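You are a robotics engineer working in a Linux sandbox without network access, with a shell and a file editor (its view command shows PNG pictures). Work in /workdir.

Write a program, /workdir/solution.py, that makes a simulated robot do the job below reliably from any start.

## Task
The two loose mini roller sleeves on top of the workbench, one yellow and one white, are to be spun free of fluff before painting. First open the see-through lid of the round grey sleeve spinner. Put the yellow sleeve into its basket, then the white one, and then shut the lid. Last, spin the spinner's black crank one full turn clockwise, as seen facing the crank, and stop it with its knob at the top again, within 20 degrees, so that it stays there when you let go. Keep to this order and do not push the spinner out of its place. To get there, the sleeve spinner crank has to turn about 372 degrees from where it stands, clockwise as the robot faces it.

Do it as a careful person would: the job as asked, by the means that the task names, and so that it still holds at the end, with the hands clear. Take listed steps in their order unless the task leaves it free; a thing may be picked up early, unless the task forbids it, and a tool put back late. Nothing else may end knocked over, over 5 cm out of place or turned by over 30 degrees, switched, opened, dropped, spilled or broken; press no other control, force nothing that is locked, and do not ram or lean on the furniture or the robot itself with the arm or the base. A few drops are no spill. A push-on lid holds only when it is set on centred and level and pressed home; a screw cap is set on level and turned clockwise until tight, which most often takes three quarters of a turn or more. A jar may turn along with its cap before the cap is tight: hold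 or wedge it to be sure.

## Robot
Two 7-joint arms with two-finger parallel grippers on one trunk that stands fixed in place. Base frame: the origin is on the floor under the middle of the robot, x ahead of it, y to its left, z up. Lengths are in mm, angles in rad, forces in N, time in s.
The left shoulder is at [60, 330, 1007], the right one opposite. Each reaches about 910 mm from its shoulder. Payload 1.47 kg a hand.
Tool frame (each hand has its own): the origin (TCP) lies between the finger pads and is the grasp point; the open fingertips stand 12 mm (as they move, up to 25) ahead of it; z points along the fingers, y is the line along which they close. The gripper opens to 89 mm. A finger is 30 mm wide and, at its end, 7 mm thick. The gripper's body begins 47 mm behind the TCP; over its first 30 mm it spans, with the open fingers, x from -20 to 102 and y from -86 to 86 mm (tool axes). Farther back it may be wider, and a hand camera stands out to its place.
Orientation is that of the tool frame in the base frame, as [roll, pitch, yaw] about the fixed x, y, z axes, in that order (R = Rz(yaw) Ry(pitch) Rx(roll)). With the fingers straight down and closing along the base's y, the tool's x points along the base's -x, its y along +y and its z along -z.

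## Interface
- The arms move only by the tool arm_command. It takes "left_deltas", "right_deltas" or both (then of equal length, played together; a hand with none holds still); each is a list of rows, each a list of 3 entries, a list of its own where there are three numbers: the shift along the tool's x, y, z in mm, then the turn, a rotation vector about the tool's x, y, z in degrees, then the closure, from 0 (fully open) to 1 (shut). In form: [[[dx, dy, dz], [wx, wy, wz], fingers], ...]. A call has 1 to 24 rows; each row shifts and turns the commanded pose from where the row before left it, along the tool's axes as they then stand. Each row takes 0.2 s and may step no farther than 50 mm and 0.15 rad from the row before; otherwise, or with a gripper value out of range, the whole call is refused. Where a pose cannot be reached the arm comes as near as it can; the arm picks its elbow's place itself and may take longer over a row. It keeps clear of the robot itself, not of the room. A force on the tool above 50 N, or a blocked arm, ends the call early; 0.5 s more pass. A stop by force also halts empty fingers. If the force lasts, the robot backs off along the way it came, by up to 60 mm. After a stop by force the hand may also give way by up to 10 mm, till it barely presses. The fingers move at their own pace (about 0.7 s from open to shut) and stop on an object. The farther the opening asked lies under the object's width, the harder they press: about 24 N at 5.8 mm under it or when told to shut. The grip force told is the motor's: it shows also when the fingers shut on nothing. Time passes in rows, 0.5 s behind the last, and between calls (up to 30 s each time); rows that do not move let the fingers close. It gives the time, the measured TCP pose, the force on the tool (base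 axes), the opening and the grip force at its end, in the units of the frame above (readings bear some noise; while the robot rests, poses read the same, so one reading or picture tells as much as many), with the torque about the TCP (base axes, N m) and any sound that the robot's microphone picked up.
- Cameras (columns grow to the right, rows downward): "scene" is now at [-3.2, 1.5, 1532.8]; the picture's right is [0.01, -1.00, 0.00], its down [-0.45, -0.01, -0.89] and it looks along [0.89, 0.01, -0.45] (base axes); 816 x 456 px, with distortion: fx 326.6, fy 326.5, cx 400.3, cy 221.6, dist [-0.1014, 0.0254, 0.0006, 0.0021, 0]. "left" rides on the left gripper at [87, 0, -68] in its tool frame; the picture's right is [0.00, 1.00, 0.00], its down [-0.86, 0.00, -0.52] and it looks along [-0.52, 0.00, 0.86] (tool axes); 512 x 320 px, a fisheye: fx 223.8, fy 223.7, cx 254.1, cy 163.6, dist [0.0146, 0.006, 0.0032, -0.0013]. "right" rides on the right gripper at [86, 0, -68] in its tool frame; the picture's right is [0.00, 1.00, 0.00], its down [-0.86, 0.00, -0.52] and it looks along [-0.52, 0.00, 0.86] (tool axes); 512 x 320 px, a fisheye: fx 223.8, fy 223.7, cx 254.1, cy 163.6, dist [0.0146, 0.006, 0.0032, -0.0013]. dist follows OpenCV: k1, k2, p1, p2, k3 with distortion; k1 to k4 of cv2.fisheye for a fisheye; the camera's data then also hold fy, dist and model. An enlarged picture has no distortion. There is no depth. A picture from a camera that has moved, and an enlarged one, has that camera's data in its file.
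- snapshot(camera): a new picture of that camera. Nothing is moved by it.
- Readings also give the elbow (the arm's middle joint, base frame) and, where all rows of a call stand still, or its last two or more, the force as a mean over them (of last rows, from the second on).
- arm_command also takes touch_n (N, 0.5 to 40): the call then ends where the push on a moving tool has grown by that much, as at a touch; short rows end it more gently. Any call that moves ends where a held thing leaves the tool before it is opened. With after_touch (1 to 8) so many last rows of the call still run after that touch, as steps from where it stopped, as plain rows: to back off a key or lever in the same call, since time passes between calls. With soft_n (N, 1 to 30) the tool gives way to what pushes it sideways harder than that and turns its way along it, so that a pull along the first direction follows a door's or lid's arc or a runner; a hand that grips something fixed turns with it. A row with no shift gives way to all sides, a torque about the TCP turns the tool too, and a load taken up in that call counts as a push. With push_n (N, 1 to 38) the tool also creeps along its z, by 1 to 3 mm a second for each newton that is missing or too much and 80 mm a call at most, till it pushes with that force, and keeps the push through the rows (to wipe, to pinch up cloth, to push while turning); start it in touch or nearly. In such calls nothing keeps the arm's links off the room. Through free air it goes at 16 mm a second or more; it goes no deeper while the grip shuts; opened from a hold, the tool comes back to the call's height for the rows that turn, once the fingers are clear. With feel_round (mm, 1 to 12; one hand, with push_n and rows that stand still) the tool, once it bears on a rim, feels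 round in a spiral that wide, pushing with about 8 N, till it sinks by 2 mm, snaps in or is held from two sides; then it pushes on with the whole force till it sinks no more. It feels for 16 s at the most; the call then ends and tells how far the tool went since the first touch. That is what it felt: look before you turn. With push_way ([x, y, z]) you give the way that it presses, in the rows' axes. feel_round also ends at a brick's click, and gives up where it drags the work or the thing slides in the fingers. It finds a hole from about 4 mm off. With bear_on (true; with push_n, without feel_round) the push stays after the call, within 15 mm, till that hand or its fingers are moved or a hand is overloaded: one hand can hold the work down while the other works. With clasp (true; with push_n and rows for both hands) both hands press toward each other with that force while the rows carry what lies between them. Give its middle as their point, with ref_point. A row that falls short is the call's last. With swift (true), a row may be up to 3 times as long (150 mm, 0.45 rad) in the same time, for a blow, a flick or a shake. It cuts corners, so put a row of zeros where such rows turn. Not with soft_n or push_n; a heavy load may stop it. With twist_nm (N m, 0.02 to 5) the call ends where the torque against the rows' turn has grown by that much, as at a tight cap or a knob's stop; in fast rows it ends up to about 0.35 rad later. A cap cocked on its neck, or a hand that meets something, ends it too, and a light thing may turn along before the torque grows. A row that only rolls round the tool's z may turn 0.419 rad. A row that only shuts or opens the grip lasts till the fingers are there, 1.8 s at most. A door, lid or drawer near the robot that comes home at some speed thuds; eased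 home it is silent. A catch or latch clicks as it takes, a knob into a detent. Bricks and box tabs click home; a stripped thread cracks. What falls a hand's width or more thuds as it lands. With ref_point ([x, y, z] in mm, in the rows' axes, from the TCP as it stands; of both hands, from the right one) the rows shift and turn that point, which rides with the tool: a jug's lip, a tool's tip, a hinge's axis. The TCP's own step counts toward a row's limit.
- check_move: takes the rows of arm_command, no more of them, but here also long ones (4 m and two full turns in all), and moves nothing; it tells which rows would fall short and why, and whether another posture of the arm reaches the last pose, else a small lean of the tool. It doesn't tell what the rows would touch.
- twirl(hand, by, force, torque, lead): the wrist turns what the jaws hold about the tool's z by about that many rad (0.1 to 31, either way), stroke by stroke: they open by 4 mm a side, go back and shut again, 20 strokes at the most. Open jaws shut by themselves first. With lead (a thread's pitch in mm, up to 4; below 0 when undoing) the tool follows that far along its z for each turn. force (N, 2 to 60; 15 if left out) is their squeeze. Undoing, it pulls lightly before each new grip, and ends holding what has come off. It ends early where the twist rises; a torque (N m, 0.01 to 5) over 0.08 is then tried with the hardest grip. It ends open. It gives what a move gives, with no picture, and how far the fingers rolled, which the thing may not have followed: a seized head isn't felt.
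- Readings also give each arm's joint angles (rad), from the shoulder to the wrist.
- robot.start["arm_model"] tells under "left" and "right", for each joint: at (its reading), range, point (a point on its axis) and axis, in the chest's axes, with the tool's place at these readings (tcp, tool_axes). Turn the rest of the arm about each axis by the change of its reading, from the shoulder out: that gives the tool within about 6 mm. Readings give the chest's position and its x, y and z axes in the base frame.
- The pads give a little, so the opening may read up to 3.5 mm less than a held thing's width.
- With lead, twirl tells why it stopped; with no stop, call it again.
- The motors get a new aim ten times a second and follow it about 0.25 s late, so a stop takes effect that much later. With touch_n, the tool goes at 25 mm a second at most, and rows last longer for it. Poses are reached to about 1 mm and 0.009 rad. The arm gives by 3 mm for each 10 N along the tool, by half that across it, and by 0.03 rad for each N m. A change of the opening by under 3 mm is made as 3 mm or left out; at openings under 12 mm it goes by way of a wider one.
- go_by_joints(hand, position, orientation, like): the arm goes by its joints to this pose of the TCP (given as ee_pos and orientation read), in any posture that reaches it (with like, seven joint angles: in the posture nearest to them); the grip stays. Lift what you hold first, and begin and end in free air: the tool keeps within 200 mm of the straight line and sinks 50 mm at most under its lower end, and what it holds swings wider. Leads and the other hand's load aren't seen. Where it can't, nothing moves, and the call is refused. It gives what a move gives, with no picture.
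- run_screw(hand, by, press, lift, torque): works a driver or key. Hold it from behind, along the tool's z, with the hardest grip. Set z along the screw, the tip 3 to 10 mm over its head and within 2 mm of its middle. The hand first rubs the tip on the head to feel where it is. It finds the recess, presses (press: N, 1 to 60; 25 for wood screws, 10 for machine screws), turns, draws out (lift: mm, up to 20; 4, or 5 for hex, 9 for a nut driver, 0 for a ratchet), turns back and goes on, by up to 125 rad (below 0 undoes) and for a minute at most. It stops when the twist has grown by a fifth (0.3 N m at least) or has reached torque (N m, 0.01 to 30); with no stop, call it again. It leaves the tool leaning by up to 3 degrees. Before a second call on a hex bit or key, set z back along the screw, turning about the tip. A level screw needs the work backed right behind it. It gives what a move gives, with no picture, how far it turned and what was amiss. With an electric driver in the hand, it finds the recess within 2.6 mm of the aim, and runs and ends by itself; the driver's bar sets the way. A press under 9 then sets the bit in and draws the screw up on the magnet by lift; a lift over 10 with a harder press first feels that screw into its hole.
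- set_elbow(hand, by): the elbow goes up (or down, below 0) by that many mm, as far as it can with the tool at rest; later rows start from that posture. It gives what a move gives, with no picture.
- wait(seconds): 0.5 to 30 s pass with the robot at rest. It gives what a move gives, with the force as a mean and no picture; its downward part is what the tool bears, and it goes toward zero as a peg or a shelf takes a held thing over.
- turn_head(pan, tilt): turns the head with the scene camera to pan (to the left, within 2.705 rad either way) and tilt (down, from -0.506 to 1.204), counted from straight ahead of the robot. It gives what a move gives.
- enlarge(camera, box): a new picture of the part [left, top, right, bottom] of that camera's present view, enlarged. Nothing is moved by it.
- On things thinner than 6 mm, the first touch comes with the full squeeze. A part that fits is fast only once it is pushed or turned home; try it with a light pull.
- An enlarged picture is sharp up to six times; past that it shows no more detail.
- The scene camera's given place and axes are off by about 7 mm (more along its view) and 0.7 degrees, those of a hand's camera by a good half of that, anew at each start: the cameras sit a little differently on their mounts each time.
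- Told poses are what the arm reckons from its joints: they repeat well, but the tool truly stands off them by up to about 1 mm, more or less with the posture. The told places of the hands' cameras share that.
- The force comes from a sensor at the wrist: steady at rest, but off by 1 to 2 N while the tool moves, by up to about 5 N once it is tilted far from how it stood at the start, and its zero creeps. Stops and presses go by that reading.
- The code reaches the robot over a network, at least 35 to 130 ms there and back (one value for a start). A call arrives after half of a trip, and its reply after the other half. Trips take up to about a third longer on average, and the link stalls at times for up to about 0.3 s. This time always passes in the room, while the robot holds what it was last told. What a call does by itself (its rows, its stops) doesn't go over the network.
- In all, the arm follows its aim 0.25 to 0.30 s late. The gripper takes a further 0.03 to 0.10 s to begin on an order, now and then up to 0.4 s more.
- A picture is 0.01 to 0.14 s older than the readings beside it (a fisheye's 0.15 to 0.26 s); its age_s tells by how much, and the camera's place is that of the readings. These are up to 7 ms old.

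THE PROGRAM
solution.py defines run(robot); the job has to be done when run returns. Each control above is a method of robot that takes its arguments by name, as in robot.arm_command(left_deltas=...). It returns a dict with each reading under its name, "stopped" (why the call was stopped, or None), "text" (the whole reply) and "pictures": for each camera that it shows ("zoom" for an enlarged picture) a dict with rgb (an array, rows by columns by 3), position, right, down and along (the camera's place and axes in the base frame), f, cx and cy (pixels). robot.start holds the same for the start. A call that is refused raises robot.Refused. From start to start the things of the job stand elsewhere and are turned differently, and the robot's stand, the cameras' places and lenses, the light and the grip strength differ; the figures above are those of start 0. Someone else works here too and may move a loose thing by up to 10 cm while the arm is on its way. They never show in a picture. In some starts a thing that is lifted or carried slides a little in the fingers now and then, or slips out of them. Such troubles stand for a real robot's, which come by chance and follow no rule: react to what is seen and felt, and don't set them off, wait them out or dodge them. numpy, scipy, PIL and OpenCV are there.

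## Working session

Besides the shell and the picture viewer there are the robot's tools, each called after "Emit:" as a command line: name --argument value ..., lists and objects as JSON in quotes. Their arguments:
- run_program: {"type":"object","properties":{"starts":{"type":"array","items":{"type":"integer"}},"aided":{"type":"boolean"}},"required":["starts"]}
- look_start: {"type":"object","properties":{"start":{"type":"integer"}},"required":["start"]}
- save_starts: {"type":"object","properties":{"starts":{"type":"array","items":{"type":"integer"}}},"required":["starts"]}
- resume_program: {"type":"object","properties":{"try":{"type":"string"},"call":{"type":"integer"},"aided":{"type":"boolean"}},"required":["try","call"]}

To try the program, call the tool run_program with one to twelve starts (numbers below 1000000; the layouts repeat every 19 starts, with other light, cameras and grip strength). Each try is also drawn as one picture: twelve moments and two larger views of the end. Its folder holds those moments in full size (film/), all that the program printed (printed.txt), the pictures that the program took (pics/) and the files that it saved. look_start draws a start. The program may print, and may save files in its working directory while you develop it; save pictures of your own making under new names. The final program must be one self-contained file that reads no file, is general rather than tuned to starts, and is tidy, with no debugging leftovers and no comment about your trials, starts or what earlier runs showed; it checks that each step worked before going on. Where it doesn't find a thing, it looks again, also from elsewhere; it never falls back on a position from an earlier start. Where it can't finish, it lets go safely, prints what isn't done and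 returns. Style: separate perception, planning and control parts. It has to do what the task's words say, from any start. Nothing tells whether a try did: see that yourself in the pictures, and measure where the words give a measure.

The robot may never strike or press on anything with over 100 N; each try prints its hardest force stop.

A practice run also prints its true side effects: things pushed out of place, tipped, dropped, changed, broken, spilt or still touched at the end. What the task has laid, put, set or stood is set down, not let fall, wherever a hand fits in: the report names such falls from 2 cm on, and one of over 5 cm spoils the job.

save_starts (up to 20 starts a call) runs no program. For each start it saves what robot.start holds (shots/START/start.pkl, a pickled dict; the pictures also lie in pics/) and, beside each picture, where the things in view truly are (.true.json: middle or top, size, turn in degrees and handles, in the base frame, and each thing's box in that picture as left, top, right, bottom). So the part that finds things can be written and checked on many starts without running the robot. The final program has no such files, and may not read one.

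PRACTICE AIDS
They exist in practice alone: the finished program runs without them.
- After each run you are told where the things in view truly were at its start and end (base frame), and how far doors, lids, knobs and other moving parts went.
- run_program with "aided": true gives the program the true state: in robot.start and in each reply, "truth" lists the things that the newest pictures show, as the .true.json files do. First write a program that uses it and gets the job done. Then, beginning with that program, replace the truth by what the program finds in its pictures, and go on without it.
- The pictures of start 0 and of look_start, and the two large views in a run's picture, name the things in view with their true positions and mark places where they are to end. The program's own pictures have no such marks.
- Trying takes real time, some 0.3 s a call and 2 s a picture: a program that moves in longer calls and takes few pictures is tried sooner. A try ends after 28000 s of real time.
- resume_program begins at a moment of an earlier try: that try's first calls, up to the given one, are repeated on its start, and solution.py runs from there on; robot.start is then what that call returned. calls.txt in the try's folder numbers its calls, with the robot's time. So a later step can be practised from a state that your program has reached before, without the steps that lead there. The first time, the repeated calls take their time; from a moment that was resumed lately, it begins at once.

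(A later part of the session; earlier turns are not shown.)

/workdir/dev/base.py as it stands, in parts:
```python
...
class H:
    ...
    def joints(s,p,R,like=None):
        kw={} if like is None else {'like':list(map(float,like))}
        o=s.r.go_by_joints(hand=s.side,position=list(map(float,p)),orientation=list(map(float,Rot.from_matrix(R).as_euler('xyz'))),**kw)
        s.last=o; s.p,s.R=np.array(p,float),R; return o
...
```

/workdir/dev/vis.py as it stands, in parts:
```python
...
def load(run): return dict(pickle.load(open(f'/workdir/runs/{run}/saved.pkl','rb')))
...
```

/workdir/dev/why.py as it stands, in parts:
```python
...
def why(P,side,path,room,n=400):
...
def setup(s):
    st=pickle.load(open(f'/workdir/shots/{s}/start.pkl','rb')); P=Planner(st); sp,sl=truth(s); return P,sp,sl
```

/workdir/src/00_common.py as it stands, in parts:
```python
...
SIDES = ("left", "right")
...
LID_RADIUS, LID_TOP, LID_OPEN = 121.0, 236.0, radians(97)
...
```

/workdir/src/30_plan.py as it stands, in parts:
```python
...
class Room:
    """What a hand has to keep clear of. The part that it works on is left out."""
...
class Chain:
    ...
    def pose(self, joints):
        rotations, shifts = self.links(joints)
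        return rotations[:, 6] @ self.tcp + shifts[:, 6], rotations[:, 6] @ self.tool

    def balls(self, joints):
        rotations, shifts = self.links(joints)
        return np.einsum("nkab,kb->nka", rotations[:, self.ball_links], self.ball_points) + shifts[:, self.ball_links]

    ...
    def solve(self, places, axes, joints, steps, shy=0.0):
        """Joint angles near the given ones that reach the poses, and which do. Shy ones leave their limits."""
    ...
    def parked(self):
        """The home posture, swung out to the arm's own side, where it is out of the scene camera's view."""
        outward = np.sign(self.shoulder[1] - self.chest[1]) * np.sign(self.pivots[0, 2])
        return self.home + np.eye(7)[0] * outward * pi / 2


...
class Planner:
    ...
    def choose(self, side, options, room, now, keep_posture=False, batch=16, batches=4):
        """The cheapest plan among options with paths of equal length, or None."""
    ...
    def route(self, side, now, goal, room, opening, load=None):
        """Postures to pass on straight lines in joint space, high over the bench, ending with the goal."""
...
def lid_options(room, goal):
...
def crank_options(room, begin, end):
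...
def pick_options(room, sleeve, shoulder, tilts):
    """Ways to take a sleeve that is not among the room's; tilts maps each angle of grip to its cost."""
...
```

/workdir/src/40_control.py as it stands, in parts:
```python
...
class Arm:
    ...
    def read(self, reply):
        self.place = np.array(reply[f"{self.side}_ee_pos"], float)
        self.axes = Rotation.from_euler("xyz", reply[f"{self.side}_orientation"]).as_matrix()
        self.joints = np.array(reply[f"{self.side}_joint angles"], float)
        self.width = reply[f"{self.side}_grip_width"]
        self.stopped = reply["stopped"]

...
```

```bash
cd /workdir && cat dev/stub.py dev/hooks.py dev/vis.py dev/offline.py dev/why.py
```

```text
class Eyes:
    def __init__(s, robot):
        s.robot=robot; s.known={}
    def things(s, end): return [t for t in s.robot.truth or [] if t['name'].endswith(end)]
    def spin(s, old=None):
        c=s.things('crank'); l=s.things('lid')
        sp=old
        if c:
            c=c[0]; yaw=heading_of(c['axis']) if old is None else old.yaw
            if old is None: yaw=np.round(yaw/(pi/4))*pi/4
            o=np.array(c['pivot'])-turn(Z,yaw)@[-130,20,75]
            sp=Spinner(o,yaw,radians(c['now']-180),old.lid if old else 0)
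        if l: sp=replace(sp,lid=radians(l[0]['now']))
        return sp
    def box(s, pic, target, radius):
        d=np.array([pic['right'],pic['down'],pic['along']])@(target-np.array(pic['position']))
        a=np.arcsin(min(radius/np.linalg.norm(d),0.8))
        if pic.get('model')=='fisheye':
            uv=unit(d[:2])*np.arctan2(np.hypot(*d[:2]),d[2])*pic['f']; h=a*pic['f']
        else:
            uv=d[:2]/d[2]*pic['f']; h=np.tan(a)*pic['f']
        uv+=[pic['cx'],pic['cy']]; H,W=pic['rgb'].shape[:2]
        return [int(np.clip(v,0,m)) for v,m in zip((uv[0]-h,uv[1]-h,uv[0]+h,uv[1]+h),(W,H,W,H))]
    def view(s, cam, target=None, radius=None):
        pic=s.robot.snapshot(camera=cam)['pictures'][cam]; truth=s.robot.truth
        if target is not None:
            try: s.robot.enlarge(camera=cam,box=s.box(pic,target,radius))
            except s.robot.Refused: pass
        s.robot.truth=truth
        return pic
    def find_spinner(s):
        s.robot.wait(seconds=0.5)
        pic=s.view('scene'); sp=s.spin(); s.robot.enlarge(camera='scene',box=s.box(pic,sp.origin+Z*110,250))
        s.view('scene',sp.to_base([0,330,50]),300)
        return sp,None
    def hand_view(s, arm, target, radius):
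        return s.view(arm.side,target,radius)
    def calibrate(s, views, sp): return sp
    def as_sleeve(s,t):
        tilt=radians(t['tilt']); return Sleeve(np.array(t['centre']),Z if tilt<0.5 else level(radians(t['yaw'])))
    def sleeves(s):
        L=[s.as_sleeve(t) for t in s.things('sleeve')]
        if len(L)==2: s.known=dict(zip(COLOURS,L)); return dict(s.known)
        if len(L)==1:
            c=min(s.known,key=lambda c:np.linalg.norm(s.known[c].centre-L[0].centre)); s.known[c]=L[0]; return {c:L[0]}
        return {}
    def find_sleeves(s, sp): return s.sleeves()
    def track_from_head(s, sp):
        s.robot.wait(seconds=0.5); s.view('scene',sp.origin+Z*200,330); return s.spin(sp)
    def track_from_hand(s, arm, sp):
        s.view(arm.side); return s.spin(sp)
    def sleeve_from_hand(s, arm, colour, sleeve, sp):
        s.view(arm.side,sleeve.centre,80); return s.sleeves().get(colour)
    def load_in_hand(s, arm, colour, load):
        s.view(arm.side,arm.place+arm.axes@load.centre,70)
        L=[t for t in s.things('sleeve') if np.linalg.norm(t['centre']-arm.place)<90]
        if L:
            t=min(L,key=lambda t:np.linalg.norm(t['centre']-arm.place-arm.axes@load.centre))
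            print('LOAD expected',load.centre,'true',arm.axes.T@(t['centre']-arm.place),'tilt',t['tilt'],'expected',round(np.degrees(np.arccos((arm.axes@load.axis)[2]))))
            s.known[colour]=s.as_sleeve(t)
        return load
    def bare_spots(s, spots): return spots


# ---------------- development hooks
import json, time, sys
np.set_printoptions(precision=2, suppress=True, linewidth=200)
def brief(truth):
    out=[]
    for t in truth or []:
        n=t['name'].split()[-1]
        if n=='sleeve': out.append(f"sl{[round(v) for v in t['centre']]}t{t.get('tilt')}")
        elif n=='spinner': out.append(f"sp{[round(v) for v in t['centre']]}y{t.get('yaw')}")
        elif n in('lid','crank'): out.append(f"{n}{t['now']}")
    return ' '.join(out)
class Proxy:
    def __init__(s, robot):
        s.r=robot; s.start=robot.start; s.Refused=robot.Refused; s.n=0; s.truth=robot.start.get('truth'); s.last=robot.start; s.log=[]; s.t0=time.process_time()
    def __getattr__(s, name):
        def call(**kw):
            f=sys._getframe(1); who=[]
            while f and len(who)<6:
                who.append(f.f_code.co_name); f=f.f_back
            who='<'.join(w for w in who if w not in('<lambda>','run','_run','<module>'))
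            s.n+=1
            try: o=getattr(s.r,name)(**kw)
            except s.Refused as e:
                print(s.n,name,who,'REFUSED',e); raise
            if o.get('truth') is not None: s.truth=o['truth']
            if 'left_ee_pos' in o: s.last=o
            side=kw.get('hand') or ('left' if 'left_deltas' in kw else 'right' if 'right_deltas' in kw else None)
            line=f"{s.n} t={o.get('t')} cpu={time.process_time()-s.t0:.0f} {name} {who}"
            if name=='check_move': line+=' '+o['text'][:300].replace('\n',' ')
            elif side:
                line+=f" {side[0]} p={o[side+'_ee_pos']} F={o[side+'_contact_force']} w={o[side+'_grip_width']} q={np.array(o[side+'_joint angles'])}"
                if name=='go_by_joints': line+=f" dq={np.abs(np.array(o[side+'_joint angles'])-kw['like']).max():.2f}"
            if o.get('stopped'): line+=' STOPPED '+o['stopped']
            for k in o:
                if 'sound' in k and o[k]: line+=f' SOUND {o[k]}'
            if name in('snapshot','enlarge'):
                line+=' '+brief(o.get('truth'))
                s.log.append(dict(n=s.n,call=name,who=who,kw={k:(v if isinstance(v,str) else list(map(float,v))) for k,v in kw.items()},truth=o.get('truth'),
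                    state={k:v for k,v in s.last.items() if k.startswith(('left','right','head'))}))
                json.dump(s.log,open('log.json','w'),default=lambda a:np.asarray(a).tolist())
            print(line)
            return o
        return call
_run=run
_gts=Job.go_to_start
def gts(self,plan):
    d=plan.detail
    if isinstance(d,Drop): d=(d.foot.round(),np.degrees(d[1:4]).round(),round(d.short))
    elif isinstance(d,(Fork,np.ndarray)): d=np.degrees(d).round()
    elif d: d=(round(np.degrees(d[0])),d[1],d[2])
    print('PLAN',plan.side,round(plan.cost,2),d,plan.joints[0],plan.joints[-2] if len(plan.joints)>1 else '')
    return _gts(self,plan)
Job.go_to_start=gts
def run(robot):
    _run(Proxy(robot))
import pickle, numpy as np, cv2
def load(run): return dict(pickle.load(open(f'/workdir/runs/{run}/saved.pkl','rb')))
def pic(o): return list(o['pictures'].values())[0]
def montage(ims,cols,path,size=None):
    if size: ims=[cv2.resize(i,size,interpolation=cv2.INTER_AREA) for i in ims]
    h=max(i.shape[0] for i in ims); w=max(i.shape[1] for i in ims)
    rows=-(-len(ims)//cols); M=np.zeros((rows*h,cols*w,3),np.uint8)
    for k,i in enumerate(ims):
        if i.ndim==2: i=np.dstack([i]*3)
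        M[k//cols*h:k//cols*h+i.shape[0],k%cols*w:k%cols*w+i.shape[1]]=i
    cv2.imwrite(path,M[...,::-1])
def project(c,P):
    P=np.asarray(P,float); d=P-np.asarray(c['position']); x=d@np.asarray(c['right']); y=d@np.asarray(c['down']); z=d@np.asarray(c['along'])
    m=c.get('model'); k=c.get('dist')
    if m=='fisheye':
        r=np.hypot(x,y)+1e-9; t=np.arctan2(r,z); s=t*(1+k[0]*t**2+k[1]*t**4+k[2]*t**6+k[3]*t**8)/r; u,v=x*s,y*s
    else:
        u,v=x/z,y/z
        if m=='radial':
            r2=u*u+v*v; s=1+k[0]*r2+k[1]*r2**2+k[4]*r2**3
            u,v=u*s+2*k[2]*u*v+k[3]*(r2+2*u*u), v*s+k[2]*(r2+2*v*v)+2*k[3]*u*v
    return np.stack([c['cx']+c['f']*u,c['cy']+c.get('fy',c['f'])*v],-1)
def ray(c,uv):
    d=np.asarray(c['along'])+np.asarray(c['right'])*(uv[0]-c['cx'])/c['f']+np.asarray(c['down'])*(uv[1]-c['cy'])/c['f']; return d/np.linalg.norm(d)
def tri(obs):
    A=np.zeros((3,3)); b=np.zeros(3)
    for c,uv in obs:
        d=ray(c,uv); M=np.eye(3)-np.outer(d,d); A+=M; b+=M@np.asarray(c['position'])
    P=np.linalg.solve(A,b); return P.round(1),[np.round(project(c,P)-uv,1).tolist() for c,uv in obs]
def onz(c,uv,z):
    d=ray(c,uv); p=np.asarray(c['position']); return (p+d*(z-p[2])/d[2]).round(1)
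def circ(r,z,c=(0,0),n=90):
    a=np.linspace(0,2*np.pi,n); return np.stack([c[0]+r*np.cos(a),c[1]+r*np.sin(a),z+0*a],1)
def box(x,y,z):
    L=[]
    for zz in z: L.append(np.array([[x[0],y[0],zz],[x[1],y[0],zz],[x[1],y[1],zz],[x[0],y[1],zz],[x[0],y[0],zz]]))
    for xx in x:
        for yy in y: L.append(np.array([[xx,yy,z[0]],[xx,yy,z[1]]]))
    return L
def draw(c,lines,scale=1,col=(255,0,0),im=None):
    if im is None: im=cv2.resize(c['rgb'],None,fx=scale,fy=scale,interpolation=cv2.INTER_CUBIC)
    for l in lines:
        uv=(project(c,l)+0.5)*scale-0.5
        if np.abs(uv).max()<1e4: cv2.polylines(im,[np.round(uv*16).astype(np.int32)],False,col,1,cv2.LINE_AA,4)
    return im
import sys,time,json,pickle
exec(open('/workdir/src/00_common.py').read()); exec(open('/workdir/src/30_plan.py').read())
np.set_printoptions(precision=2,suppress=True,linewidth=170)
def truth(s):
    T=json.load(open(f'/workdir/shots/{s}/pics/000_scene.true.json'))['things']
    c=[t for t in T if t['name'].endswith('crank')][0]; yaw=heading_of(c['axis'])
    o=np.array(c['pivot'])-turn(Z,yaw)@[-130,20,75]
    return Spinner(o,yaw,radians(-12)),[Sleeve(np.array(t['centre']),Z) for t in T if t['name'].endswith('sleeve')]
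if __name__=='__main__':
  for s in map(int,sys.argv[1:]):
    st=pickle.load(open(f'/workdir/shots/{s}/start.pkl','rb')); P=Planner(st); sp,sl=truth(s); room=Room(sp,tuple(sl)); print('==',s,sp.origin)
    for side in SIDES:
        ch=P.chains[side]; now=ch.parked()
        t=time.time(); p=P.choose(side,lid_options(room,LID_OPEN),replace(room,with_lid=False),now)
        print(side,'lid',p and (round(p.cost,2),np.degrees(p.detail).round(),p.joints[0],p.joints[-1]),round(time.time()-t,1))
        if p: t=time.time(); print('   route',len(P.route(side,now,p.joints[0],room,89)),round(time.time()-t,1))
        for b,e in ((-12,360),(-12,180),(180,360)):
            t=time.time(); p=P.choose(side,crank_options(Room(sp),radians(b),radians(e)),Room(sp),now)
            print(side,'crank',b,e,p and (round(p.cost,2),np.degrees(p.detail).round(),p.joints[0],p.joints[-1]),round(time.time()-t,1))
exec(open('/workdir/dev/offline.py').read().split("if __name__")[0])
def why(P,side,path,room,n=400):
    ch=P.chains[side]; rng=np.random.default_rng(1)
    for i,w in enumerate(path):
        q=rng.uniform(ch.low,ch.high,(n,7))*0.8
        q,ok=ch.solve(w.place[None],w.axes[None],q,60,0.2); q=q[ok]
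        if not len(q): print(i,'unreach',ch.stretch([w]).round()); continue
        b=ch.balls(q); m=np.minimum(q-ch.low,ch.high-q).min(1); g=(room.distance(b)-ch.ball_radii).min(1); bg=P.body_gap(side,q); c=P.posture_cost(side,q,room)
        k=np.argmin(c) if np.isfinite(c).any() else np.argmax(np.minimum(np.minimum(g,bg),m*100))
        print(i,'n',len(q),'fit',np.isfinite(c).sum(),'best',q[k],'m %.2f g %.0f bg %.0f c %.2f'%(m[k],g[k],bg[k],c[k]),'elbow',b[k,0].round())
def setup(s):
    st=pickle.load(open(f'/workdir/shots/{s}/start.pkl','rb')); P=Planner(st); sp,sl=truth(s); return P,sp,sl
```

```bash
cd /workdir && python3 -c "
import pickle,numpy as np
st=pickle.load(open('shots/0/start.pkl','rb'))
m=st['arm_model']['left']
for k in m: print(k,np.round(np.array(m[k],float),3).tolist())
"; grep -h "go_by_joints" runs/013_start14/printed.txt | cut -c1-230 | tail -30
```

```text
at [1.519, -0.896, -0.568, 1.693, -0.542, 2.184, -2.333]
range [[-3.054, 3.054], [-2.025, 2.059], [-3.054, 3.054], [-0.052, 3.159], [-3.054, 3.054], [-1.658, 3.107], [-3.054, 3.054]]
point [[60.0, 330.0, 0.0], [60.0, 330.0, 0.0], [48.1, 558.5, 183.0], [77.8, 532.4, 217.5], [273.5, 385.7, 469.5], [273.5, 385.7, 469.5], [326.4, 330.9, 372.7]]
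axis [[0.0, 0.0, -1.0], [0.999, 0.052, 0.0], [0.04, -0.78, -0.624], [0.825, 0.379, -0.42], [-0.565, 0.59, -0.577], [0.721, 0.692, 0.001], [-0.002, 0.001, 1.0]]
slides [0.0, 0.0, 0.0, 0.0, 0.0, 0.0, 0.0]
tcp [326.7, 330.8, 222.9]
tool_axes [[-1.0, -0.002, -0.002], [-0.002, 1.0, -0.001], [0.002, -0.001, -1.0]]
86 t=123.8 cpu=11 go_by_joints go_to_posture<travel<move<go_to_start<gts<set_down r p=[582.5, -28.0, 1347.5] F=[1.5, -0.5, -0.9] w=20.9 q=[ 0.89 -0.07 -0.41  1.48  0.29  0.81 -0.06] dq=0.15
87 t=125.3 cpu=11 go_by_joints go_to_posture<travel<move<go_to_start<gts<set_down r p=[678.7, -168.6, 1276.4] F=[1.4, 0.1, -0.1] w=20.4 q=[ 1.26  0.08 -1.09  1.51  0.3   0.76 -0.01] dq=0.06
88 t=126.9 cpu=11 go_by_joints go_to_posture<travel<move<go_to_start<gts<set_down r p=[626.8, -151.9, 1232.8] F=[0.7, -0.4, 0.2] w=20.4 q=[ 1.72  0.43 -1.73  1.5   0.47  1.09 -0.08] dq=0.03
103 t=150.1 cpu=14 go_by_joints go_to_posture<travel<move<park<overlook<put_in r p=[604.2, -142.6, 1176.1] F=[0.3, -0.1, -0.4] w=47.6 q=[ 1.57  0.21 -1.37  1.51  0.18  1.19 -1.18] dq=0.02
104 t=152.2 cpu=14 go_by_joints go_to_posture<travel<move<park<overlook<put_in r p=[552.7, -229.3, 1358.8] F=[0.9, -0.1, -0.3] w=47.6 q=[ 1.08 -0.08 -0.76  1.15 -0.16  1.48 -2.23] dq=0.02
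105 t=154.0 cpu=14 go_by_joints go_to_posture<travel<move<park<overlook<put_in r p=[257.3, -219.7, 1278.9] F=[-0.3, 0.0, 0.6] w=47.6 q=[ 1.45 -0.49 -0.32  1.49 -0.43  2.33 -2.62] dq=0.04
106 t=155.6 cpu=14 go_by_joints go_to_posture<travel<move<park<overlook<put_in r p=[295.1, -377.3, 1263.1] F=[-0.3, 0.3, 0.4] w=47.6 q=[ 0.79 -0.56 -0.38  1.58 -0.4   2.22 -2.63] dq=0.01
107 t=157.2 cpu=14 go_by_joints go_to_posture<travel<move<park<overlook<put_in r p=[219.3, -526.6, 1246.8] F=[-0.2, 0.1, 0.2] w=47.6 q=[ 0.14 -0.63 -0.44  1.65 -0.38  2.13 -2.63] dq=0.00
108 t=158.8 cpu=14 go_by_joints go_to_posture<travel<move<park<overlook<put_in r p=[59.3, -597.3, 1228.7] F=[0.1, -0.1, -0.4] w=47.6 q=[-0.54 -0.7  -0.49  1.74 -0.34  2.02 -2.65] dq=0.02
115 t=166.1 cpu=16 go_by_joints go_to_posture<travel<move<go_to_start<gts<put_in l p=[512.9, 525.4, 1252.8] F=[0.2, 0.4, -0.1] w=88.8 q=[ 0.05 -0.19 -0.32  1.57 -0.26  1.34 -1.17] dq=0.01
116 t=168.4 cpu=16 go_by_joints go_to_posture<travel<move<go_to_start<gts<put_in l p=[808.7, 271.1, 1040.4] F=[0.3, 0.3, 0.4] w=88.8 q=[ 0.12  0.51 -0.06  1.45  0.06  0.49 -0.03] dq=0.01
129 t=179.8 cpu=17 go_by_joints go_to_posture<travel<move<go_to_start<gts<set_down l p=[683.6, 186.6, 1082.5] F=[0.3, 0.4, 0.3] w=20.9 q=[ 0.24  0.09 -0.01  1.9   0.    0.45  0.  ] dq=0.03
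130 t=181.4 cpu=17 go_by_joints go_to_posture<travel<move<go_to_start<gts<set_down l p=[491.3, 153.1, 1048.2] F=[0.4, 0.3, 0.4] w=20.9 q=[ 0.4  -0.47 -0.01  2.56 -0.01  0.35  0.  ] dq=0.02
145 t=198.9 cpu=17 go_by_joints go_to_posture<travel<move<park<overlook<put_in l p=[395.7, 81.3, 1081.5] F=[0.4, 0.4, 0.0] w=46.8 q=[ 0.17 -0.55  0.37  2.31  0.28  0.99 -0.62] dq=0.02
146 t=200.4 cpu=17 go_by_joints go_to_posture<travel<move<park<overlook<put_in l p=[296.4, -53.0, 1116.5] F=[0.2, 0.4, 0.5] w=46.8 q=[-0.04 -0.28  0.74  1.87  0.58  1.45 -1.26] dq=0.05
147 t=202.0 cpu=17 go_by_joints go_to_posture<travel<move<park<overlook<put_in l p=[337.4, 308.4, 1240.9] F=[0.4, -0.2, 0.4] w=46.8 q=[-0.08 -0.59  0.1   1.79  0.03  1.81 -1.81] dq=0.04
148 t=203.6 cpu=17 go_by_joints go_to_posture<travel<move<park<overlook<put_in l p=[57.9, 597.3, 1229.2] F=[0.2, 0.2, 0.4] w=46.8 q=[-0.04 -0.9  -0.57  1.7  -0.55  2.19 -2.33] dq=0.01
152 t=209.1 cpu=20 go_by_joints go_to_posture<travel<move<go_to_start<gts<put_in r p=[331.1, -448.2, 1238.1] F=[0.1, 0.2, 0.1] w=47.6 q=[-0.03 -0.59 -0.21  1.79 -0.12  1.77 -2.14] dq=0.02
153 t=211.3 cpu=20 go_by_joints go_to_posture<travel<move<go_to_start<gts<put_in r p=[363.0, -122.9, 1213.4] F=[0.6, -0.3, -0.6] w=47.6 q=[ 0.43 -0.48  0.08  1.85  0.11  1.52 -1.67] dq=0.01
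154 t=213.8 cpu=20 go_by_joints go_to_posture<travel<move<go_to_start<gts<put_in r p=[450.9, -3.9, 1172.6] F=[0.3, 0.0, -0.5] w=47.6 q=[ 0.57 -0.03  0.1   1.54  0.07  1.41 -0.84] dq=0.07
155 t=215.6 cpu=20 go_by_joints go_to_posture<travel<move<go_to_start<gts<put_in r p=[490.3, 139.0, 1067.3] F=[0.3, 0.2, -0.6] w=47.6 q=[ 0.82  0.43  0.02  1.23 -0.01  1.31  0.01] dq=0.04
168 t=228.1 cpu=21 go_by_joints go_to_posture<travel<move<go_to_start<gts<set_down r p=[545.2, 42.5, 1127.0] F=[0.4, -0.2, -0.6] w=20.9 q=[ 1.04  0.38 -0.59  1.2   0.32  1.42 -0.18] dq=0.05
169 t=229.8 cpu=21 go_by_joints go_to_posture<travel<move<go_to_start<gts<set_down r p=[532.8, -17.9, 1274.7] F=[1.2, 0.1, -1.1] w=20.9 q=[ 1.34  0.39 -1.3   1.01  0.7   1.66 -0.37] dq=0.01
170 t=231.0 cpu=21 go_by_joints go_to_posture<travel<move<go_to_start<gts<set_down r p=[597.5, -160.4, 1238.7] F=[0.4, -0.2, -0.3] w=20.9 q=[ 1.31  0.51 -1.58  1.16  0.67  1.61 -0.33] dq=0.06
185 t=252.4 cpu=23 go_by_joints go_to_posture<travel<move<park<overlook<put_in r p=[353.1, -117.7, 1284.4] F=[-0.3, -0.3, -0.8] w=47.2 q=[ 1.17 -0.02 -1.11  1.42  0.97  2.24 -0.41] dq=0.06
186 t=254.7 cpu=23 go_by_joints go_to_posture<travel<move<park<overlook<put_in r p=[324.0, -433.0, 1229.0] F=[0.8, 0.1, -1.3] w=47.2 q=[ 0.32 -0.36 -0.8   1.58  0.31  2.14 -1.53] dq=0.01
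187 t=257.6 cpu=23 go_by_joints go_to_posture<travel<move<park<overlook<put_in r p=[60.6, -596.6, 1229.1] F=[0.1, 0.2, -0.1] w=47.2 q=[-0.53 -0.69 -0.49  1.73 -0.34  2.02 -2.65] dq=0.02
194 t=264.7 cpu=23 go_by_joints go_to_posture<travel<move<go_to_start<gts<carry_lid r p=[435.4, -494.3, 1395.3] F=[0.6, -0.1, 1.4] w=47.2 q=[ 0.24 -0.65 -0.32  1.74 -0.45  1.13 -1.04] dq=0.01
195 t=269.9 cpu=23 go_by_joints go_to_posture<travel<move<go_to_start<gts<carry_lid r p=[547.0, -313.0, 1399.4] F=[1.3, -0.1, 1.7] w=47.2 q=[-0.61 -0.33  0.33  1.5  -2.53 -0.58  2.8 ] dq=1.85
207 t=296.2 cpu=27 go_by_joints go_to_posture<travel<move<park<overlook<swing_lid r p=[585.5, -22.9, 1107.4] F=[0.2, 0.3, 2.5] w=46.3 q=[-1.33 -1.46  1.24  1.68 -2.43 -0.42  2.28] dq=0.48 STOPPED stopped (right hand): the force on
```

```bash
cd /workdir && cat runs/01[23]_*/printed.txt | grep -o "dq=[0-9.]*" | cut -d= -f2 | python3 -c "
import sys,numpy as np
a=np.array([float(x) for x in sys.stdin]); print(len(a)); print(np.histogram(a,[0,.02,.05,.1,.2,.3,.5,1,5]))"; cat runs/01[23]_*/printed.txt | grep -c REFUSED; cat runs/013_start14/calls.txt | tail -12 | cut -c1-400
```

```text
594
(array([248, 238,  79,  11,   5,   8,   2,   3]), array([0.  , 0.02, 0.05, 0.1 , 0.2 , 0.3 , 0.5 , 1.  , 5.  ]))
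8
195 270.7 s arm_command
196 270.9 s snapshot
197 271.0 s check_move
198 274.9 s arm_command
199 276.2 s arm_command
200 281.8 s arm_command
201 286.4 s arm_command
202 288.2 s arm_command
203 289.1 s arm_command
204 290.3 s arm_command
205 291.6 s arm_command
206 296.2 s go_by_joints
```

```bash
cd /workdir && cat > dev/drift.py <<'E'
exec(open('/workdir/dev/why.py').read())
def track(ch,q0,way):
    q=q0[None]; ok_all=True; a=q0
    for b in way:
        line=np.linspace(a,b,int(np.abs(b-a).max()/0.05)+2)[1:]; a=b
        P_,A_=ch.pose(line)
        for p,ax in zip(P_,A_):
            q,ok=ch.solve(p[None],ax[None],q,5); ok_all&=ok[0]
    return q[0],ok_all
for s in map(int,sys.argv[1:]):
    P,sp,sl=setup(s); room=Room(sp,tuple(sl)); ropen=Room(replace(sp,lid=LID_OPEN),tuple(sl))
    for side in SIDES:
        ch=P.chains[side]; now=ch.parked()
        plans={'lid':(P.choose(side,lid_options(room,LID_OPEN),replace(room,with_lid=False),now),room),
          'shut':(P.choose(side,lid_options(ropen,0),replace(ropen,with_lid=False),now),ropen),
          'down':(P.choose(side,crank_options(room,radians(-12),pi),room,now),room),
          'up':(P.choose(side,crank_options(Room(replace(sp,crank=pi)),pi,2*pi),Room(replace(sp,crank=pi)),now),Room(replace(sp,crank=pi))),
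          'pick':(P.choose(side,pick_options(replace(ropen,sleeves=(sl[1],)),sl[0],ch.shoulder,{radians(35):0}),replace(ropen,sleeves=(sl[1],)),now),ropen)}
        for k,(p,r) in plans.items():
            if not p: continue
            way=P.route(side,now,p.joints[0],r,89); q,ok=track(ch,now,way)
            print(s,side,k,round(p.cost,2),len(way),ok,'goal',p.joints[0],'got',q,'elbow',ch.balls(p.joints[0])[0,0].round(),ch.balls(q)[0,0].round())
E
python3 dev/drift.py 0 14 13 18
```

```text
0 left down 1.84 2 True goal [ 0.96  0.35  0.49  1.74  1.91 -1.27  1.63] got [ 1.09  0.33  0.33  1.73  1.96 -1.23  1.61] elbow [ 122.  198. 1267.] [ 111.  196. 1268.]
0 left up 0.98 3 True goal [ 1.39  0.09 -0.13  2.3  -1.44  1.03  2.27] got [ 0.52  0.12  0.76  2.29 -1.49  1.11  2.28] elbow [  81.  255. 1294.] [ 104.  263. 1294.]
0 left pick 0.43 3 True goal [ 0.45 -0.26 -0.28  2.29 -0.51  0.57  0.7 ] got [-0.03 -0.26  0.17  2.31 -0.3   0.52  0.55] elbow [  42.  355. 1303.] [  36.  321. 1304.]
0 right lid 0.47 2 True goal [ 1.43  0.19 -0.48  1.98 -1.77  1.14  0.65] got [-1.09 -0.42  1.9   1.98 -1.59  0.87  0.68] elbow [  98. -232. 1285.] [  41. -186. 1267.]
0 right shut 0.45 4 True goal [ 1.26 -0.79 -0.62  1.99 -1.52  0.77  1.17] got [-0.26 -0.58  0.32  2.12  0.22  0.14  0.08] elbow [  35. -509. 1243.] [ -49. -283. 1280.]
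0 right down 0.75 2 True goal [ 0.74 -0.64  0.28  2.69 -1.22  0.77 -1.  ] got [ 0.13 -0.91  0.77  2.77 -0.65  0.38 -1.39] elbow [ -50. -410. 1272.] [-152. -322. 1216.]
0 right up 1.45 2 True goal [ 1.72 -0.18 -0.47  2.78  1.43 -0.88 -0.66] got [-0.24 -0.7   1.21  2.56  2.73 -0.17 -1.85] elbow [  85. -334. 1304.] [ -98. -241. 1243.]
0 right pick 1.5 2 True goal [ 0.82  0.67  0.    1.12 -0.    0.74  0.  ] got [ 0.35  0.83  0.86  1.07 -0.79  0.89  0.34] elbow [ 212. -166. 1204.] [ 271. -210. 1179.]
14 left down 1.76 2 True goal [ 0.78  0.33  0.7   1.8   1.81 -1.15  1.56] got [ 0.85  0.31  0.61  1.79  1.84 -1.12  1.55] elbow [ 131.  212. 1271.] [ 124.  211. 1272.]
14 left up 0.8 3 True goal [ 1.08  0.08  0.14  2.3  -1.64  0.87  2.27] got [-0.06  0.3   1.35  2.31 -1.77  1.12  2.24] elbow [  90.  260. 1295.] [ 161.  284. 1283.]
14 left pick 0.42 2 True goal [ 2.16 -0.67 -1.28  1.9   2.03 -1.06 -2.24] got [-0.07 -0.37  0.32  2.41  0.24  0.48 -0.18] elbow [ 196.  443. 1246.] [   1.  310. 1298.]
14 right lid 0.48 2 True goal [ 1.33  0.05 -0.42  2.14 -1.87  1.15  0.68] got [-0.1   0.09  1.06  2.14 -1.92  1.24  0.66] elbow [  95. -273. 1297.] [ 117. -290. 1296.]
14 right shut 0.45 2 True goal [ 0.85 -0.69 -0.56  2.02 -1.21  0.44  0.98] got [-0.31 -0.58  0.29  2.1   0.58  0.18 -0.31] elbow [ -20. -464. 1261.] [ -48. -280. 1280.]
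14 right down 0.82 1 True goal [ 1.12 -0.57  0.02  2.64 -1.24  1.17 -0.87] got [ 0.13 -0.9   0.8   2.72 -0.64  0.61 -1.28] elbow [   9. -431. 1282.] [-149. -320. 1218.]
14 right up 1.26 2 True goal [ 1.78 -0.13 -0.52  2.73  1.62 -0.97 -0.65] got [-0.29 -0.68  1.34  2.57  2.48 -0.33 -1.4 ] elbow [  84. -317. 1303.] [ -94. -231. 1242.]
14 right pick 0.32 2 True goal [ 0.74  0.28  0.04  1.71 -0.02  0.54  0.01] got [ 0.21  0.34  0.64  1.69 -0.36  0.57  0.23] elbow [ 157. -240. 1274.] [ 189. -271. 1269.]
13 left down 2.54 3 True goal [ 0.27  0.49  1.26  2.05  0.68 -0.28  1.73] got [ 0.27  0.52  1.31  2.01  0.88 -0.3   1.51] elbow [ 194.  242. 1258.] [ 199.  239. 1254.]
13 left up 2.38 1 True goal [ 0.81  0.59  0.7   2.1   0.37 -0.62 -0.61] got [ 0.7   0.66  0.87  2.08  0.48 -0.66 -0.8 ] elbow [ 170.  165. 1229.] [ 192.  166. 1218.]
13 right lid 0.68 4 True goal [ 0.07 -0.53  0.52  2.64 -1.31  1.51  0.58] got [-0.5  -0.89  0.94  2.68 -1.05  1.07  0.42] elbow [ -51. -312. 1283.] [-102. -193. 1216.]
13 right shut 0.61 4 True goal [-0.18 -1.2  -0.34  2.01 -0.59  1.05  0.27] got [-0.68 -1.05 -0.31  2.04 -0.    0.92 -0.15] elbow [-195. -302. 1158.] [-129. -198. 1195.]
13 right up 2.62 2 False goal [ 0.09 -0.08  0.97  2.69  2.59 -1.35 -0.38] got [-0.25 -2.02  1.31  2.89  0.47  1.71  1.05] elbow [  64. -287. 1301.] [-188. -214.  891.]
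13 right pick 0.37 4 True goal [-1.75 -1.06  1.17  2.15  1.37  1.15 -0.84] got [-0.86 -0.24  0.71  2.25  0.33  0.48 -0.24] elbow [ 151.  -97. 1169.] [  65. -284. 1301.]
18 left lid 1.43 2 True goal [-1.74 -0.59  0.49  2.69  1.74  1.8  -0.58] got [-0.61 -0.58 -0.44  2.69  1.51  1.25 -0.6 ] elbow [ 105.  211. 1276.] [ -51.  280. 1279.]
18 left shut 1.95 3 True goal [-0.08  0.35  1.02  1.15 -1.76  1.67  1.24] got [-0.09  0.36  1.04  1.15 -1.77  1.68  1.24] elbow [ 190.  296. 1272.] [ 191.  297. 1272.]
18 left down 1.15 3 True goal [ 0.42 -0.22  0.57  2.37  2.18 -1.17  1.73] got [ 0.36 -0.23  0.62  2.36  2.19 -1.16  1.72] elbow [  28.  313. 1303.] [  25.  311. 1302.]
18 left up 0.57 3 True goal [ 0.98 -0.03 -0.03  2.41 -1.    1.48  2.44] got [-0.58 -0.48  1.44  2.46 -0.68  1.14  2.18] elbow [  85.  295. 1302.] [ -20.  215. 1270.]
18 left pick 0.35 3 True goal [ 0.42 -0.78 -0.65  2.37  2.19 -1.08 -2.12] got [-1.41 -1.05  0.43  2.75  0.66  0.86 -0.5 ] elbow [ -88.  430. 1245.] [  45.   98. 1194.]
18 right down 0.53 1 True goal [ 1.08  0.11  0.07  2.   -1.61  0.52 -0.94] got [ 0.36  0.17  0.85  2.01 -1.68  0.62 -0.95] elbow [  97. -253. 1292.] [ 123. -264. 1290.]
18 right up 1.1 1 True goal [ 0.69  0.46  0.68  2.01  1.19 -0.65 -1.06] got [ 0.73  0.44  0.62  2.01  1.19 -0.62 -1.04] elbow [ 168. -199. 1252.] [ 161. -197. 1254.]
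```

```bash
cd /workdir && python3 - <<'E'
import glob,re
for f in sorted(glob.glob('runs/01[123]_*/printed.txt')):
    L=open(f).read().split('\n'); prev={}; plan=''
    for i,l in enumerate(L):
        if l.startswith('PLAN'): plan=l
        m=re.search(r' ([lr]) p=(\[.*?\]).*q=(\[.*?\])',l)
        d=re.search(r'dq=([0-9.]+)',l)
        if 'REFUSED' in l or (d and float(d.group(1))>0.25):
            print(f[5:-12], plan[:130]); 
            if 'REFUSED' in l:
                m2=re.search(r' ([lr]) p=(\[.*?\]).*q=(\[.*?\])',L[i+1]); 
                if m2: print('   from',prev.get(m2.group(1))); print('   REF',l.split('REFUSED')[1][:200]); print('   to',m2.groups(), l.split()[2][-30:])
            else: print('   from',prev.get(m.group(1))); print('   to  ',m.groups(),d.group(1),l.split()[4][-30:])
        if m: prev[m.group(1)]=m.groups()
E
```

```text
012_start13 PLAN right 0.27 None [ 0.06 -1.22  0.33  2.5  -0.66  1.41  0.69] 
   from ('r', '[257.4, -725.0, 1207.3]', '[-0.21 -0.44 -0.55  1.82 -0.54  1.41 -0.84]')
   to   ('r', '[285.8, -374.2, 1217.3]', '[ 0.59 -1.08  0.17  2.46 -0.92  1.74  0.96]') 0.52 el<move<go_to_start<gts<survey
012_start13 PLAN right 0.51 None [-0.28 -1.29 -0.15  2.34 -0.39  1.29  0.6 ] 
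   from ('r', '[447.3, -130.4, 1305.4]', '[ 0.44 -0.41  0.2   1.72 -0.42  1.3   0.98]')
   to   ('r', '[225.2, -509.4, 1258.7]', '[-1.49 -0.72  0.04  1.88 -2.58 -1.35  2.78]') 2.64 el<move<go_to_start<gts<survey
012_start18 PLAN left 1.7 [65.  8.] [ 0.3  -1.33 -1.05  2.78  0.7   0.37 -0.14] [-1.88 -0.58  1.75  1.16 -0.61  0.94  1.03]
   from ('l', '[466.0, 461.4, 1206.6]', '[ 0.26 -0.87 -0.63  2.43  0.57  0.6  -0.53]')
   to   ('l', '[406.3, 513.0, 1114.7]', '[ 0.19 -1.16 -0.98  2.74  1.01  0.52 -0.36]') 0.31 move<go_to_start<gts<carry_lid
012_start18 PLAN left 1.4 [50.  8.] [ 0.53  0.22  0.11  1.16 -1.43  1.46  1.26] [ 0.48 -0.37 -1.3   2.73 -1.04 -1.    1.8 ]
   from ('l', '[299.1, 464.8, 1412.9]', '[ 0.3  -0.48 -0.08  1.28 -0.73  2.04 -1.52]')
   REF  it found no way there; nothing moved
   to ('l', '[640.5, 201.9, 1400.6]', '[ 0.33  0.22  0.37  1.18 -1.5   1.5   1.27]') move<go_to_start<gts<carry_lid
013_start1 PLAN right 0.48 [8. 8.] [ 1.52  0.06 -0.61  2.14 -1.86  1.14  0.69] [ 1.32 -0.66 -0.9   1.84 -1.48  0.52  1.09]
   from ('r', '[369.9, -562.4, 1313.1]', '[ 0.27 -0.49 -0.22  1.8  -1.05  1.72 -1.62]')
   REF  it found no way there; nothing moved
   to ('r', '[432.9, -55.5, 1430.5]', '[ 0.57 -0.37  0.42  1.89 -1.64  1.27 -0.57]') move<go_to_start<gts<carry_lid
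013_start1 PLAN right 0.48 [8. 8.] [ 1.52  0.06 -0.61  2.14 -1.86  1.14  0.69] [ 1.32 -0.66 -0.9   1.84 -1.48  0.52  1.09]
   from ('r', '[526.6, -23.7, 1269.1]', '[ 1.01 -0.16 -0.06  2.01 -1.75  1.2   0.06]')
   to   ('r', '[547.4, 6.9, 1114.6]', '[ 1.23  0.05 -0.31  2.14 -1.87  1.15  0.68]') 0.30 move<go_to_start<gts<carry_lid
013_start1 PLAN right 0.45 [8. 8.] [ 0.8  -0.68 -0.54  2.03 -1.17  0.41  0.96] [ 0.97  0.18 -0.21  1.97 -1.95  1.    0.7 ]
   from ('r', '[90.6, -723.4, 1424.1]', '[-0.64 -0.63 -0.42  1.54 -0.42  1.31 -1.53]')
   to   ('r', '[380.3, -666.1, 1425.0]', '[ 0.58 -0.84 -0.57  1.74 -1.22  1.17 -0.1 ]') 0.50 move<go_to_start<gts<carry_lid
013_start10 PLAN right 0.27 None [-0.39 -0.53  0.9   2.05 -0.45  0.66  0.56] 
   from ('l', '[413.1, 594.4, 1309.2]', '[-0.16 -0.11  0.11  1.7  -1.31  1.85 -0.01]')
   to   ('l', '[211.5, 726.4, 1186.8]', '[-0.47  0.03 -0.24  1.66 -0.93  1.95 -1.12]') 0.30 avel<move<park<go_to_start<gts
013_start10 PLAN right 0.62 [8. 8.] [ 1.47  0.19 -0.69  2.01 -1.87  0.98  0.71] [ 1.19 -0.3  -1.06  1.72 -1.04  0.2   0.91]
   from ('r', '[214.0, -648.0, 1240.1]', '[-0.   -0.61 -0.33  1.97 -1.    1.86 -1.96]')
   to   ('r', '[443.6, -470.2, 1324.8]', '[ 0.32 -0.   -0.02  1.8   1.54 -1.59  2.01]') 3.30 move<go_to_start<gts<carry_lid
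013_start10 PLAN right 0.62 [8. 8.] [ 1.47  0.19 -0.69  2.01 -1.87  0.98  0.71] [ 1.19 -0.3  -1.06  1.72 -1.04  0.2   0.91]
   from ('r', '[443.6, -470.2, 1324.8]', '[ 0.32 -0.   -0.02  1.8   1.54 -1.59  2.01]')
   REF  it found no way there; nothing moved
   to ('r', '[523.6, 30.4, 1306.0]', '[ 0.76 -0.23 -0.18  2.1  -0.54 -0.19  1.09]') move<go_to_start<gts<carry_lid
013_start10 PLAN right 0.52 [8. 8.] [ 1.21 -0.67 -0.79  1.88 -1.41  0.54  1.05] [ 1.53  0.5  -1.04  1.79 -1.78  0.64  0.79]
   from ('r', '[336.7, -539.5, 1421.9]', '[ 0.04 -0.55 -0.26  1.41 -0.4   1.57 -2.05]')
   REF  it found no way there; nothing moved
   to ('r', '[481.7, -535.5, 1435.9]', '[-0.18 -0.47 -0.14  1.7  -0.31  0.81 -0.82]') move<go_to_start<gts<carry_lid
013_start10 PLAN left 0.48 [26.  0. 30.] [ 0.77  0.31  0.47  2.04 -1.55  1.11  2.21] [ 0.69  0.27  0.4   1.9  -1.5   0.99 -0.62]
   from ('l', '[385.3, 345.0, 1307.2]', '[ 0.39 -0.48 -0.11  1.57 -0.36  1.79 -1.48]')
   REF  it found no way there; nothing moved
   to ('l', '[403.1, -136.2, 1358.4]', '[ 0.45 -0.07  0.71  1.47 -0.92  1.06  0.47]') el<move<go_to_start<gts<stroke
013_start13 PLAN right 0.47 (array([ 365., -576.,  977.]), array([-39.,   0.,   0.]), 18) [-1.94 -0.96  0.52  1.99  0.81  1.59 -0.66] [-1.85 -
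   from ('r', '[626.7, -397.2, 1030.4]', '[-1.87 -0.93  1.33  1.99  1.24  1.11 -0.75]')
   to   ('r', '[457.6, -461.0, 1314.6]', '[-1.58 -0.88  0.7   1.73  0.48  1.34 -0.84]') 0.32 <move<go_to_start<gts<set_down
013_start13 PLAN left 2.62 [ 26. -42.  30.] [ 0.27  0.46  1.19  2.09  0.42 -0.27  2.01] [ 1.28  0.79 -0.13  1.68 -0.68 -0.55  0.54]
   from ('l', '[329.0, 606.2, 1308.4]', '[ 0.12 -0.31 -0.44  1.41 -0.59  1.86 -1.94]')
   to   ('l', '[514.1, 168.7, 1329.6]', '[ 0.58 -0.35 -0.02  1.69 -0.55  1.14 -0.09]') 0.41 el<move<go_to_start<gts<stroke
013_start13 PLAN left 2.37 [ 26. -33.  30.] [ 0.76  0.57  0.72  2.13  0.33 -0.62 -0.6 ] [ 1.4   0.54 -0.17  1.75 -0.47 -0.3  -2.14]
   from ('l', '[444.8, -209.0, 1038.0]', '[ 0.56  0.2   0.41  2.02  0.09  0.08 -1.  ]')
   REF  it found no way there; nothing moved
   to ('l', '[224.6, -320.6, 948.0]', '[ 0.74  0.58  0.73  2.14  0.32 -0.62 -0.61]') el<move<go_to_start<gts<stroke
013_start14 PLAN right 0.48 [8. 8.] [ 1.53  0.06 -0.61  2.14 -1.86  1.14  0.69] [ 1.32 -0.66 -0.9   1.84 -1.48  0.52  1.09]
   from ('r', '[367.9, -563.4, 1311.5]', '[ 0.27 -0.5  -0.23  1.8  -1.05  1.73 -1.62]')
   REF  it found no way there; nothing moved
   to ('r', '[435.7, -56.3, 1430.4]', '[ 0.53 -0.37  0.45  1.88 -1.63  1.27 -0.57]') move<go_to_start<gts<carry_lid
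013_start14 PLAN right 0.48 [8. 8.] [ 1.53  0.06 -0.61  2.14 -1.86  1.14  0.69] [ 1.32 -0.66 -0.9   1.84 -1.48  0.52  1.09]
   from ('r', '[528.0, -25.3, 1270.1]', '[ 1.   -0.15 -0.05  2.01 -1.74  1.2   0.06]')
   to   ('r', '[546.8, 6.5, 1115.2]', '[ 1.24  0.05 -0.32  2.14 -1.88  1.16  0.69]') 0.30 move<go_to_start<gts<carry_lid
013_start14 PLAN right 0.45 [8. 8.] [ 0.79 -0.67 -0.53  2.03 -1.16  0.4   0.95] [ 0.95  0.18 -0.19  1.97 -1.95  1.01  0.7 ]
   from ('r', '[435.4, -494.3, 1395.3]', '[ 0.24 -0.65 -0.32  1.74 -0.45  1.13 -1.04]')
   to   ('r', '[547.0, -313.0, 1399.4]', '[-0.61 -0.33  0.33  1.5  -2.53 -0.58  2.8 ]') 1.85 move<go_to_start<gts<carry_lid
013_start14 PLAN right 0.45 [8. 8.] [ 0.79 -0.67 -0.53  2.03 -1.16  0.4   0.95] [ 0.95  0.18 -0.19  1.97 -1.95  1.01  0.7 ]
   from ('r', '[547.6, 6.9, 1114.7]', '[-1.23 -1.49  1.22  1.7  -2.48 -0.46  2.29]')
   to   ('r', '[585.5, -22.9, 1107.4]', '[-1.33 -1.46  1.24  1.68 -2.43 -0.42  2.28]') 0.48 l<move<park<overlook<swing_lid
013_start3 PLAN right 0.48 [8. 8.] [ 1.52  0.06 -0.61  2.14 -1.86  1.14  0.69] [ 1.31 -0.65 -0.9   1.84 -1.48  0.52  1.09]
   from ('r', '[365.3, -566.1, 1311.3]', '[ 0.27 -0.5  -0.23  1.81 -1.05  1.72 -1.63]')
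   REF  it found no way there; nothing moved
   to ('r', '[439.5, -56.6, 1432.0]', '[ 0.53 -0.36  0.44  1.87 -1.64  1.26 -0.57]') move<go_to_start<gts<carry_lid
013_start3 PLAN right 0.48 [8. 8.] [ 1.52  0.06 -0.61  2.14 -1.86  1.14  0.69] [ 1.31 -0.65 -0.9   1.84 -1.48  0.52  1.09]
   from ('r', '[531.1, -25.3, 1269.6]', '[ 0.99 -0.15 -0.05  2.01 -1.75  1.19  0.07]')
   to   ('r', '[548.0, 5.9, 1114.8]', '[ 1.21  0.05 -0.29  2.14 -1.88  1.15  0.69]') 0.31 move<go_to_start<gts<carry_lid
```

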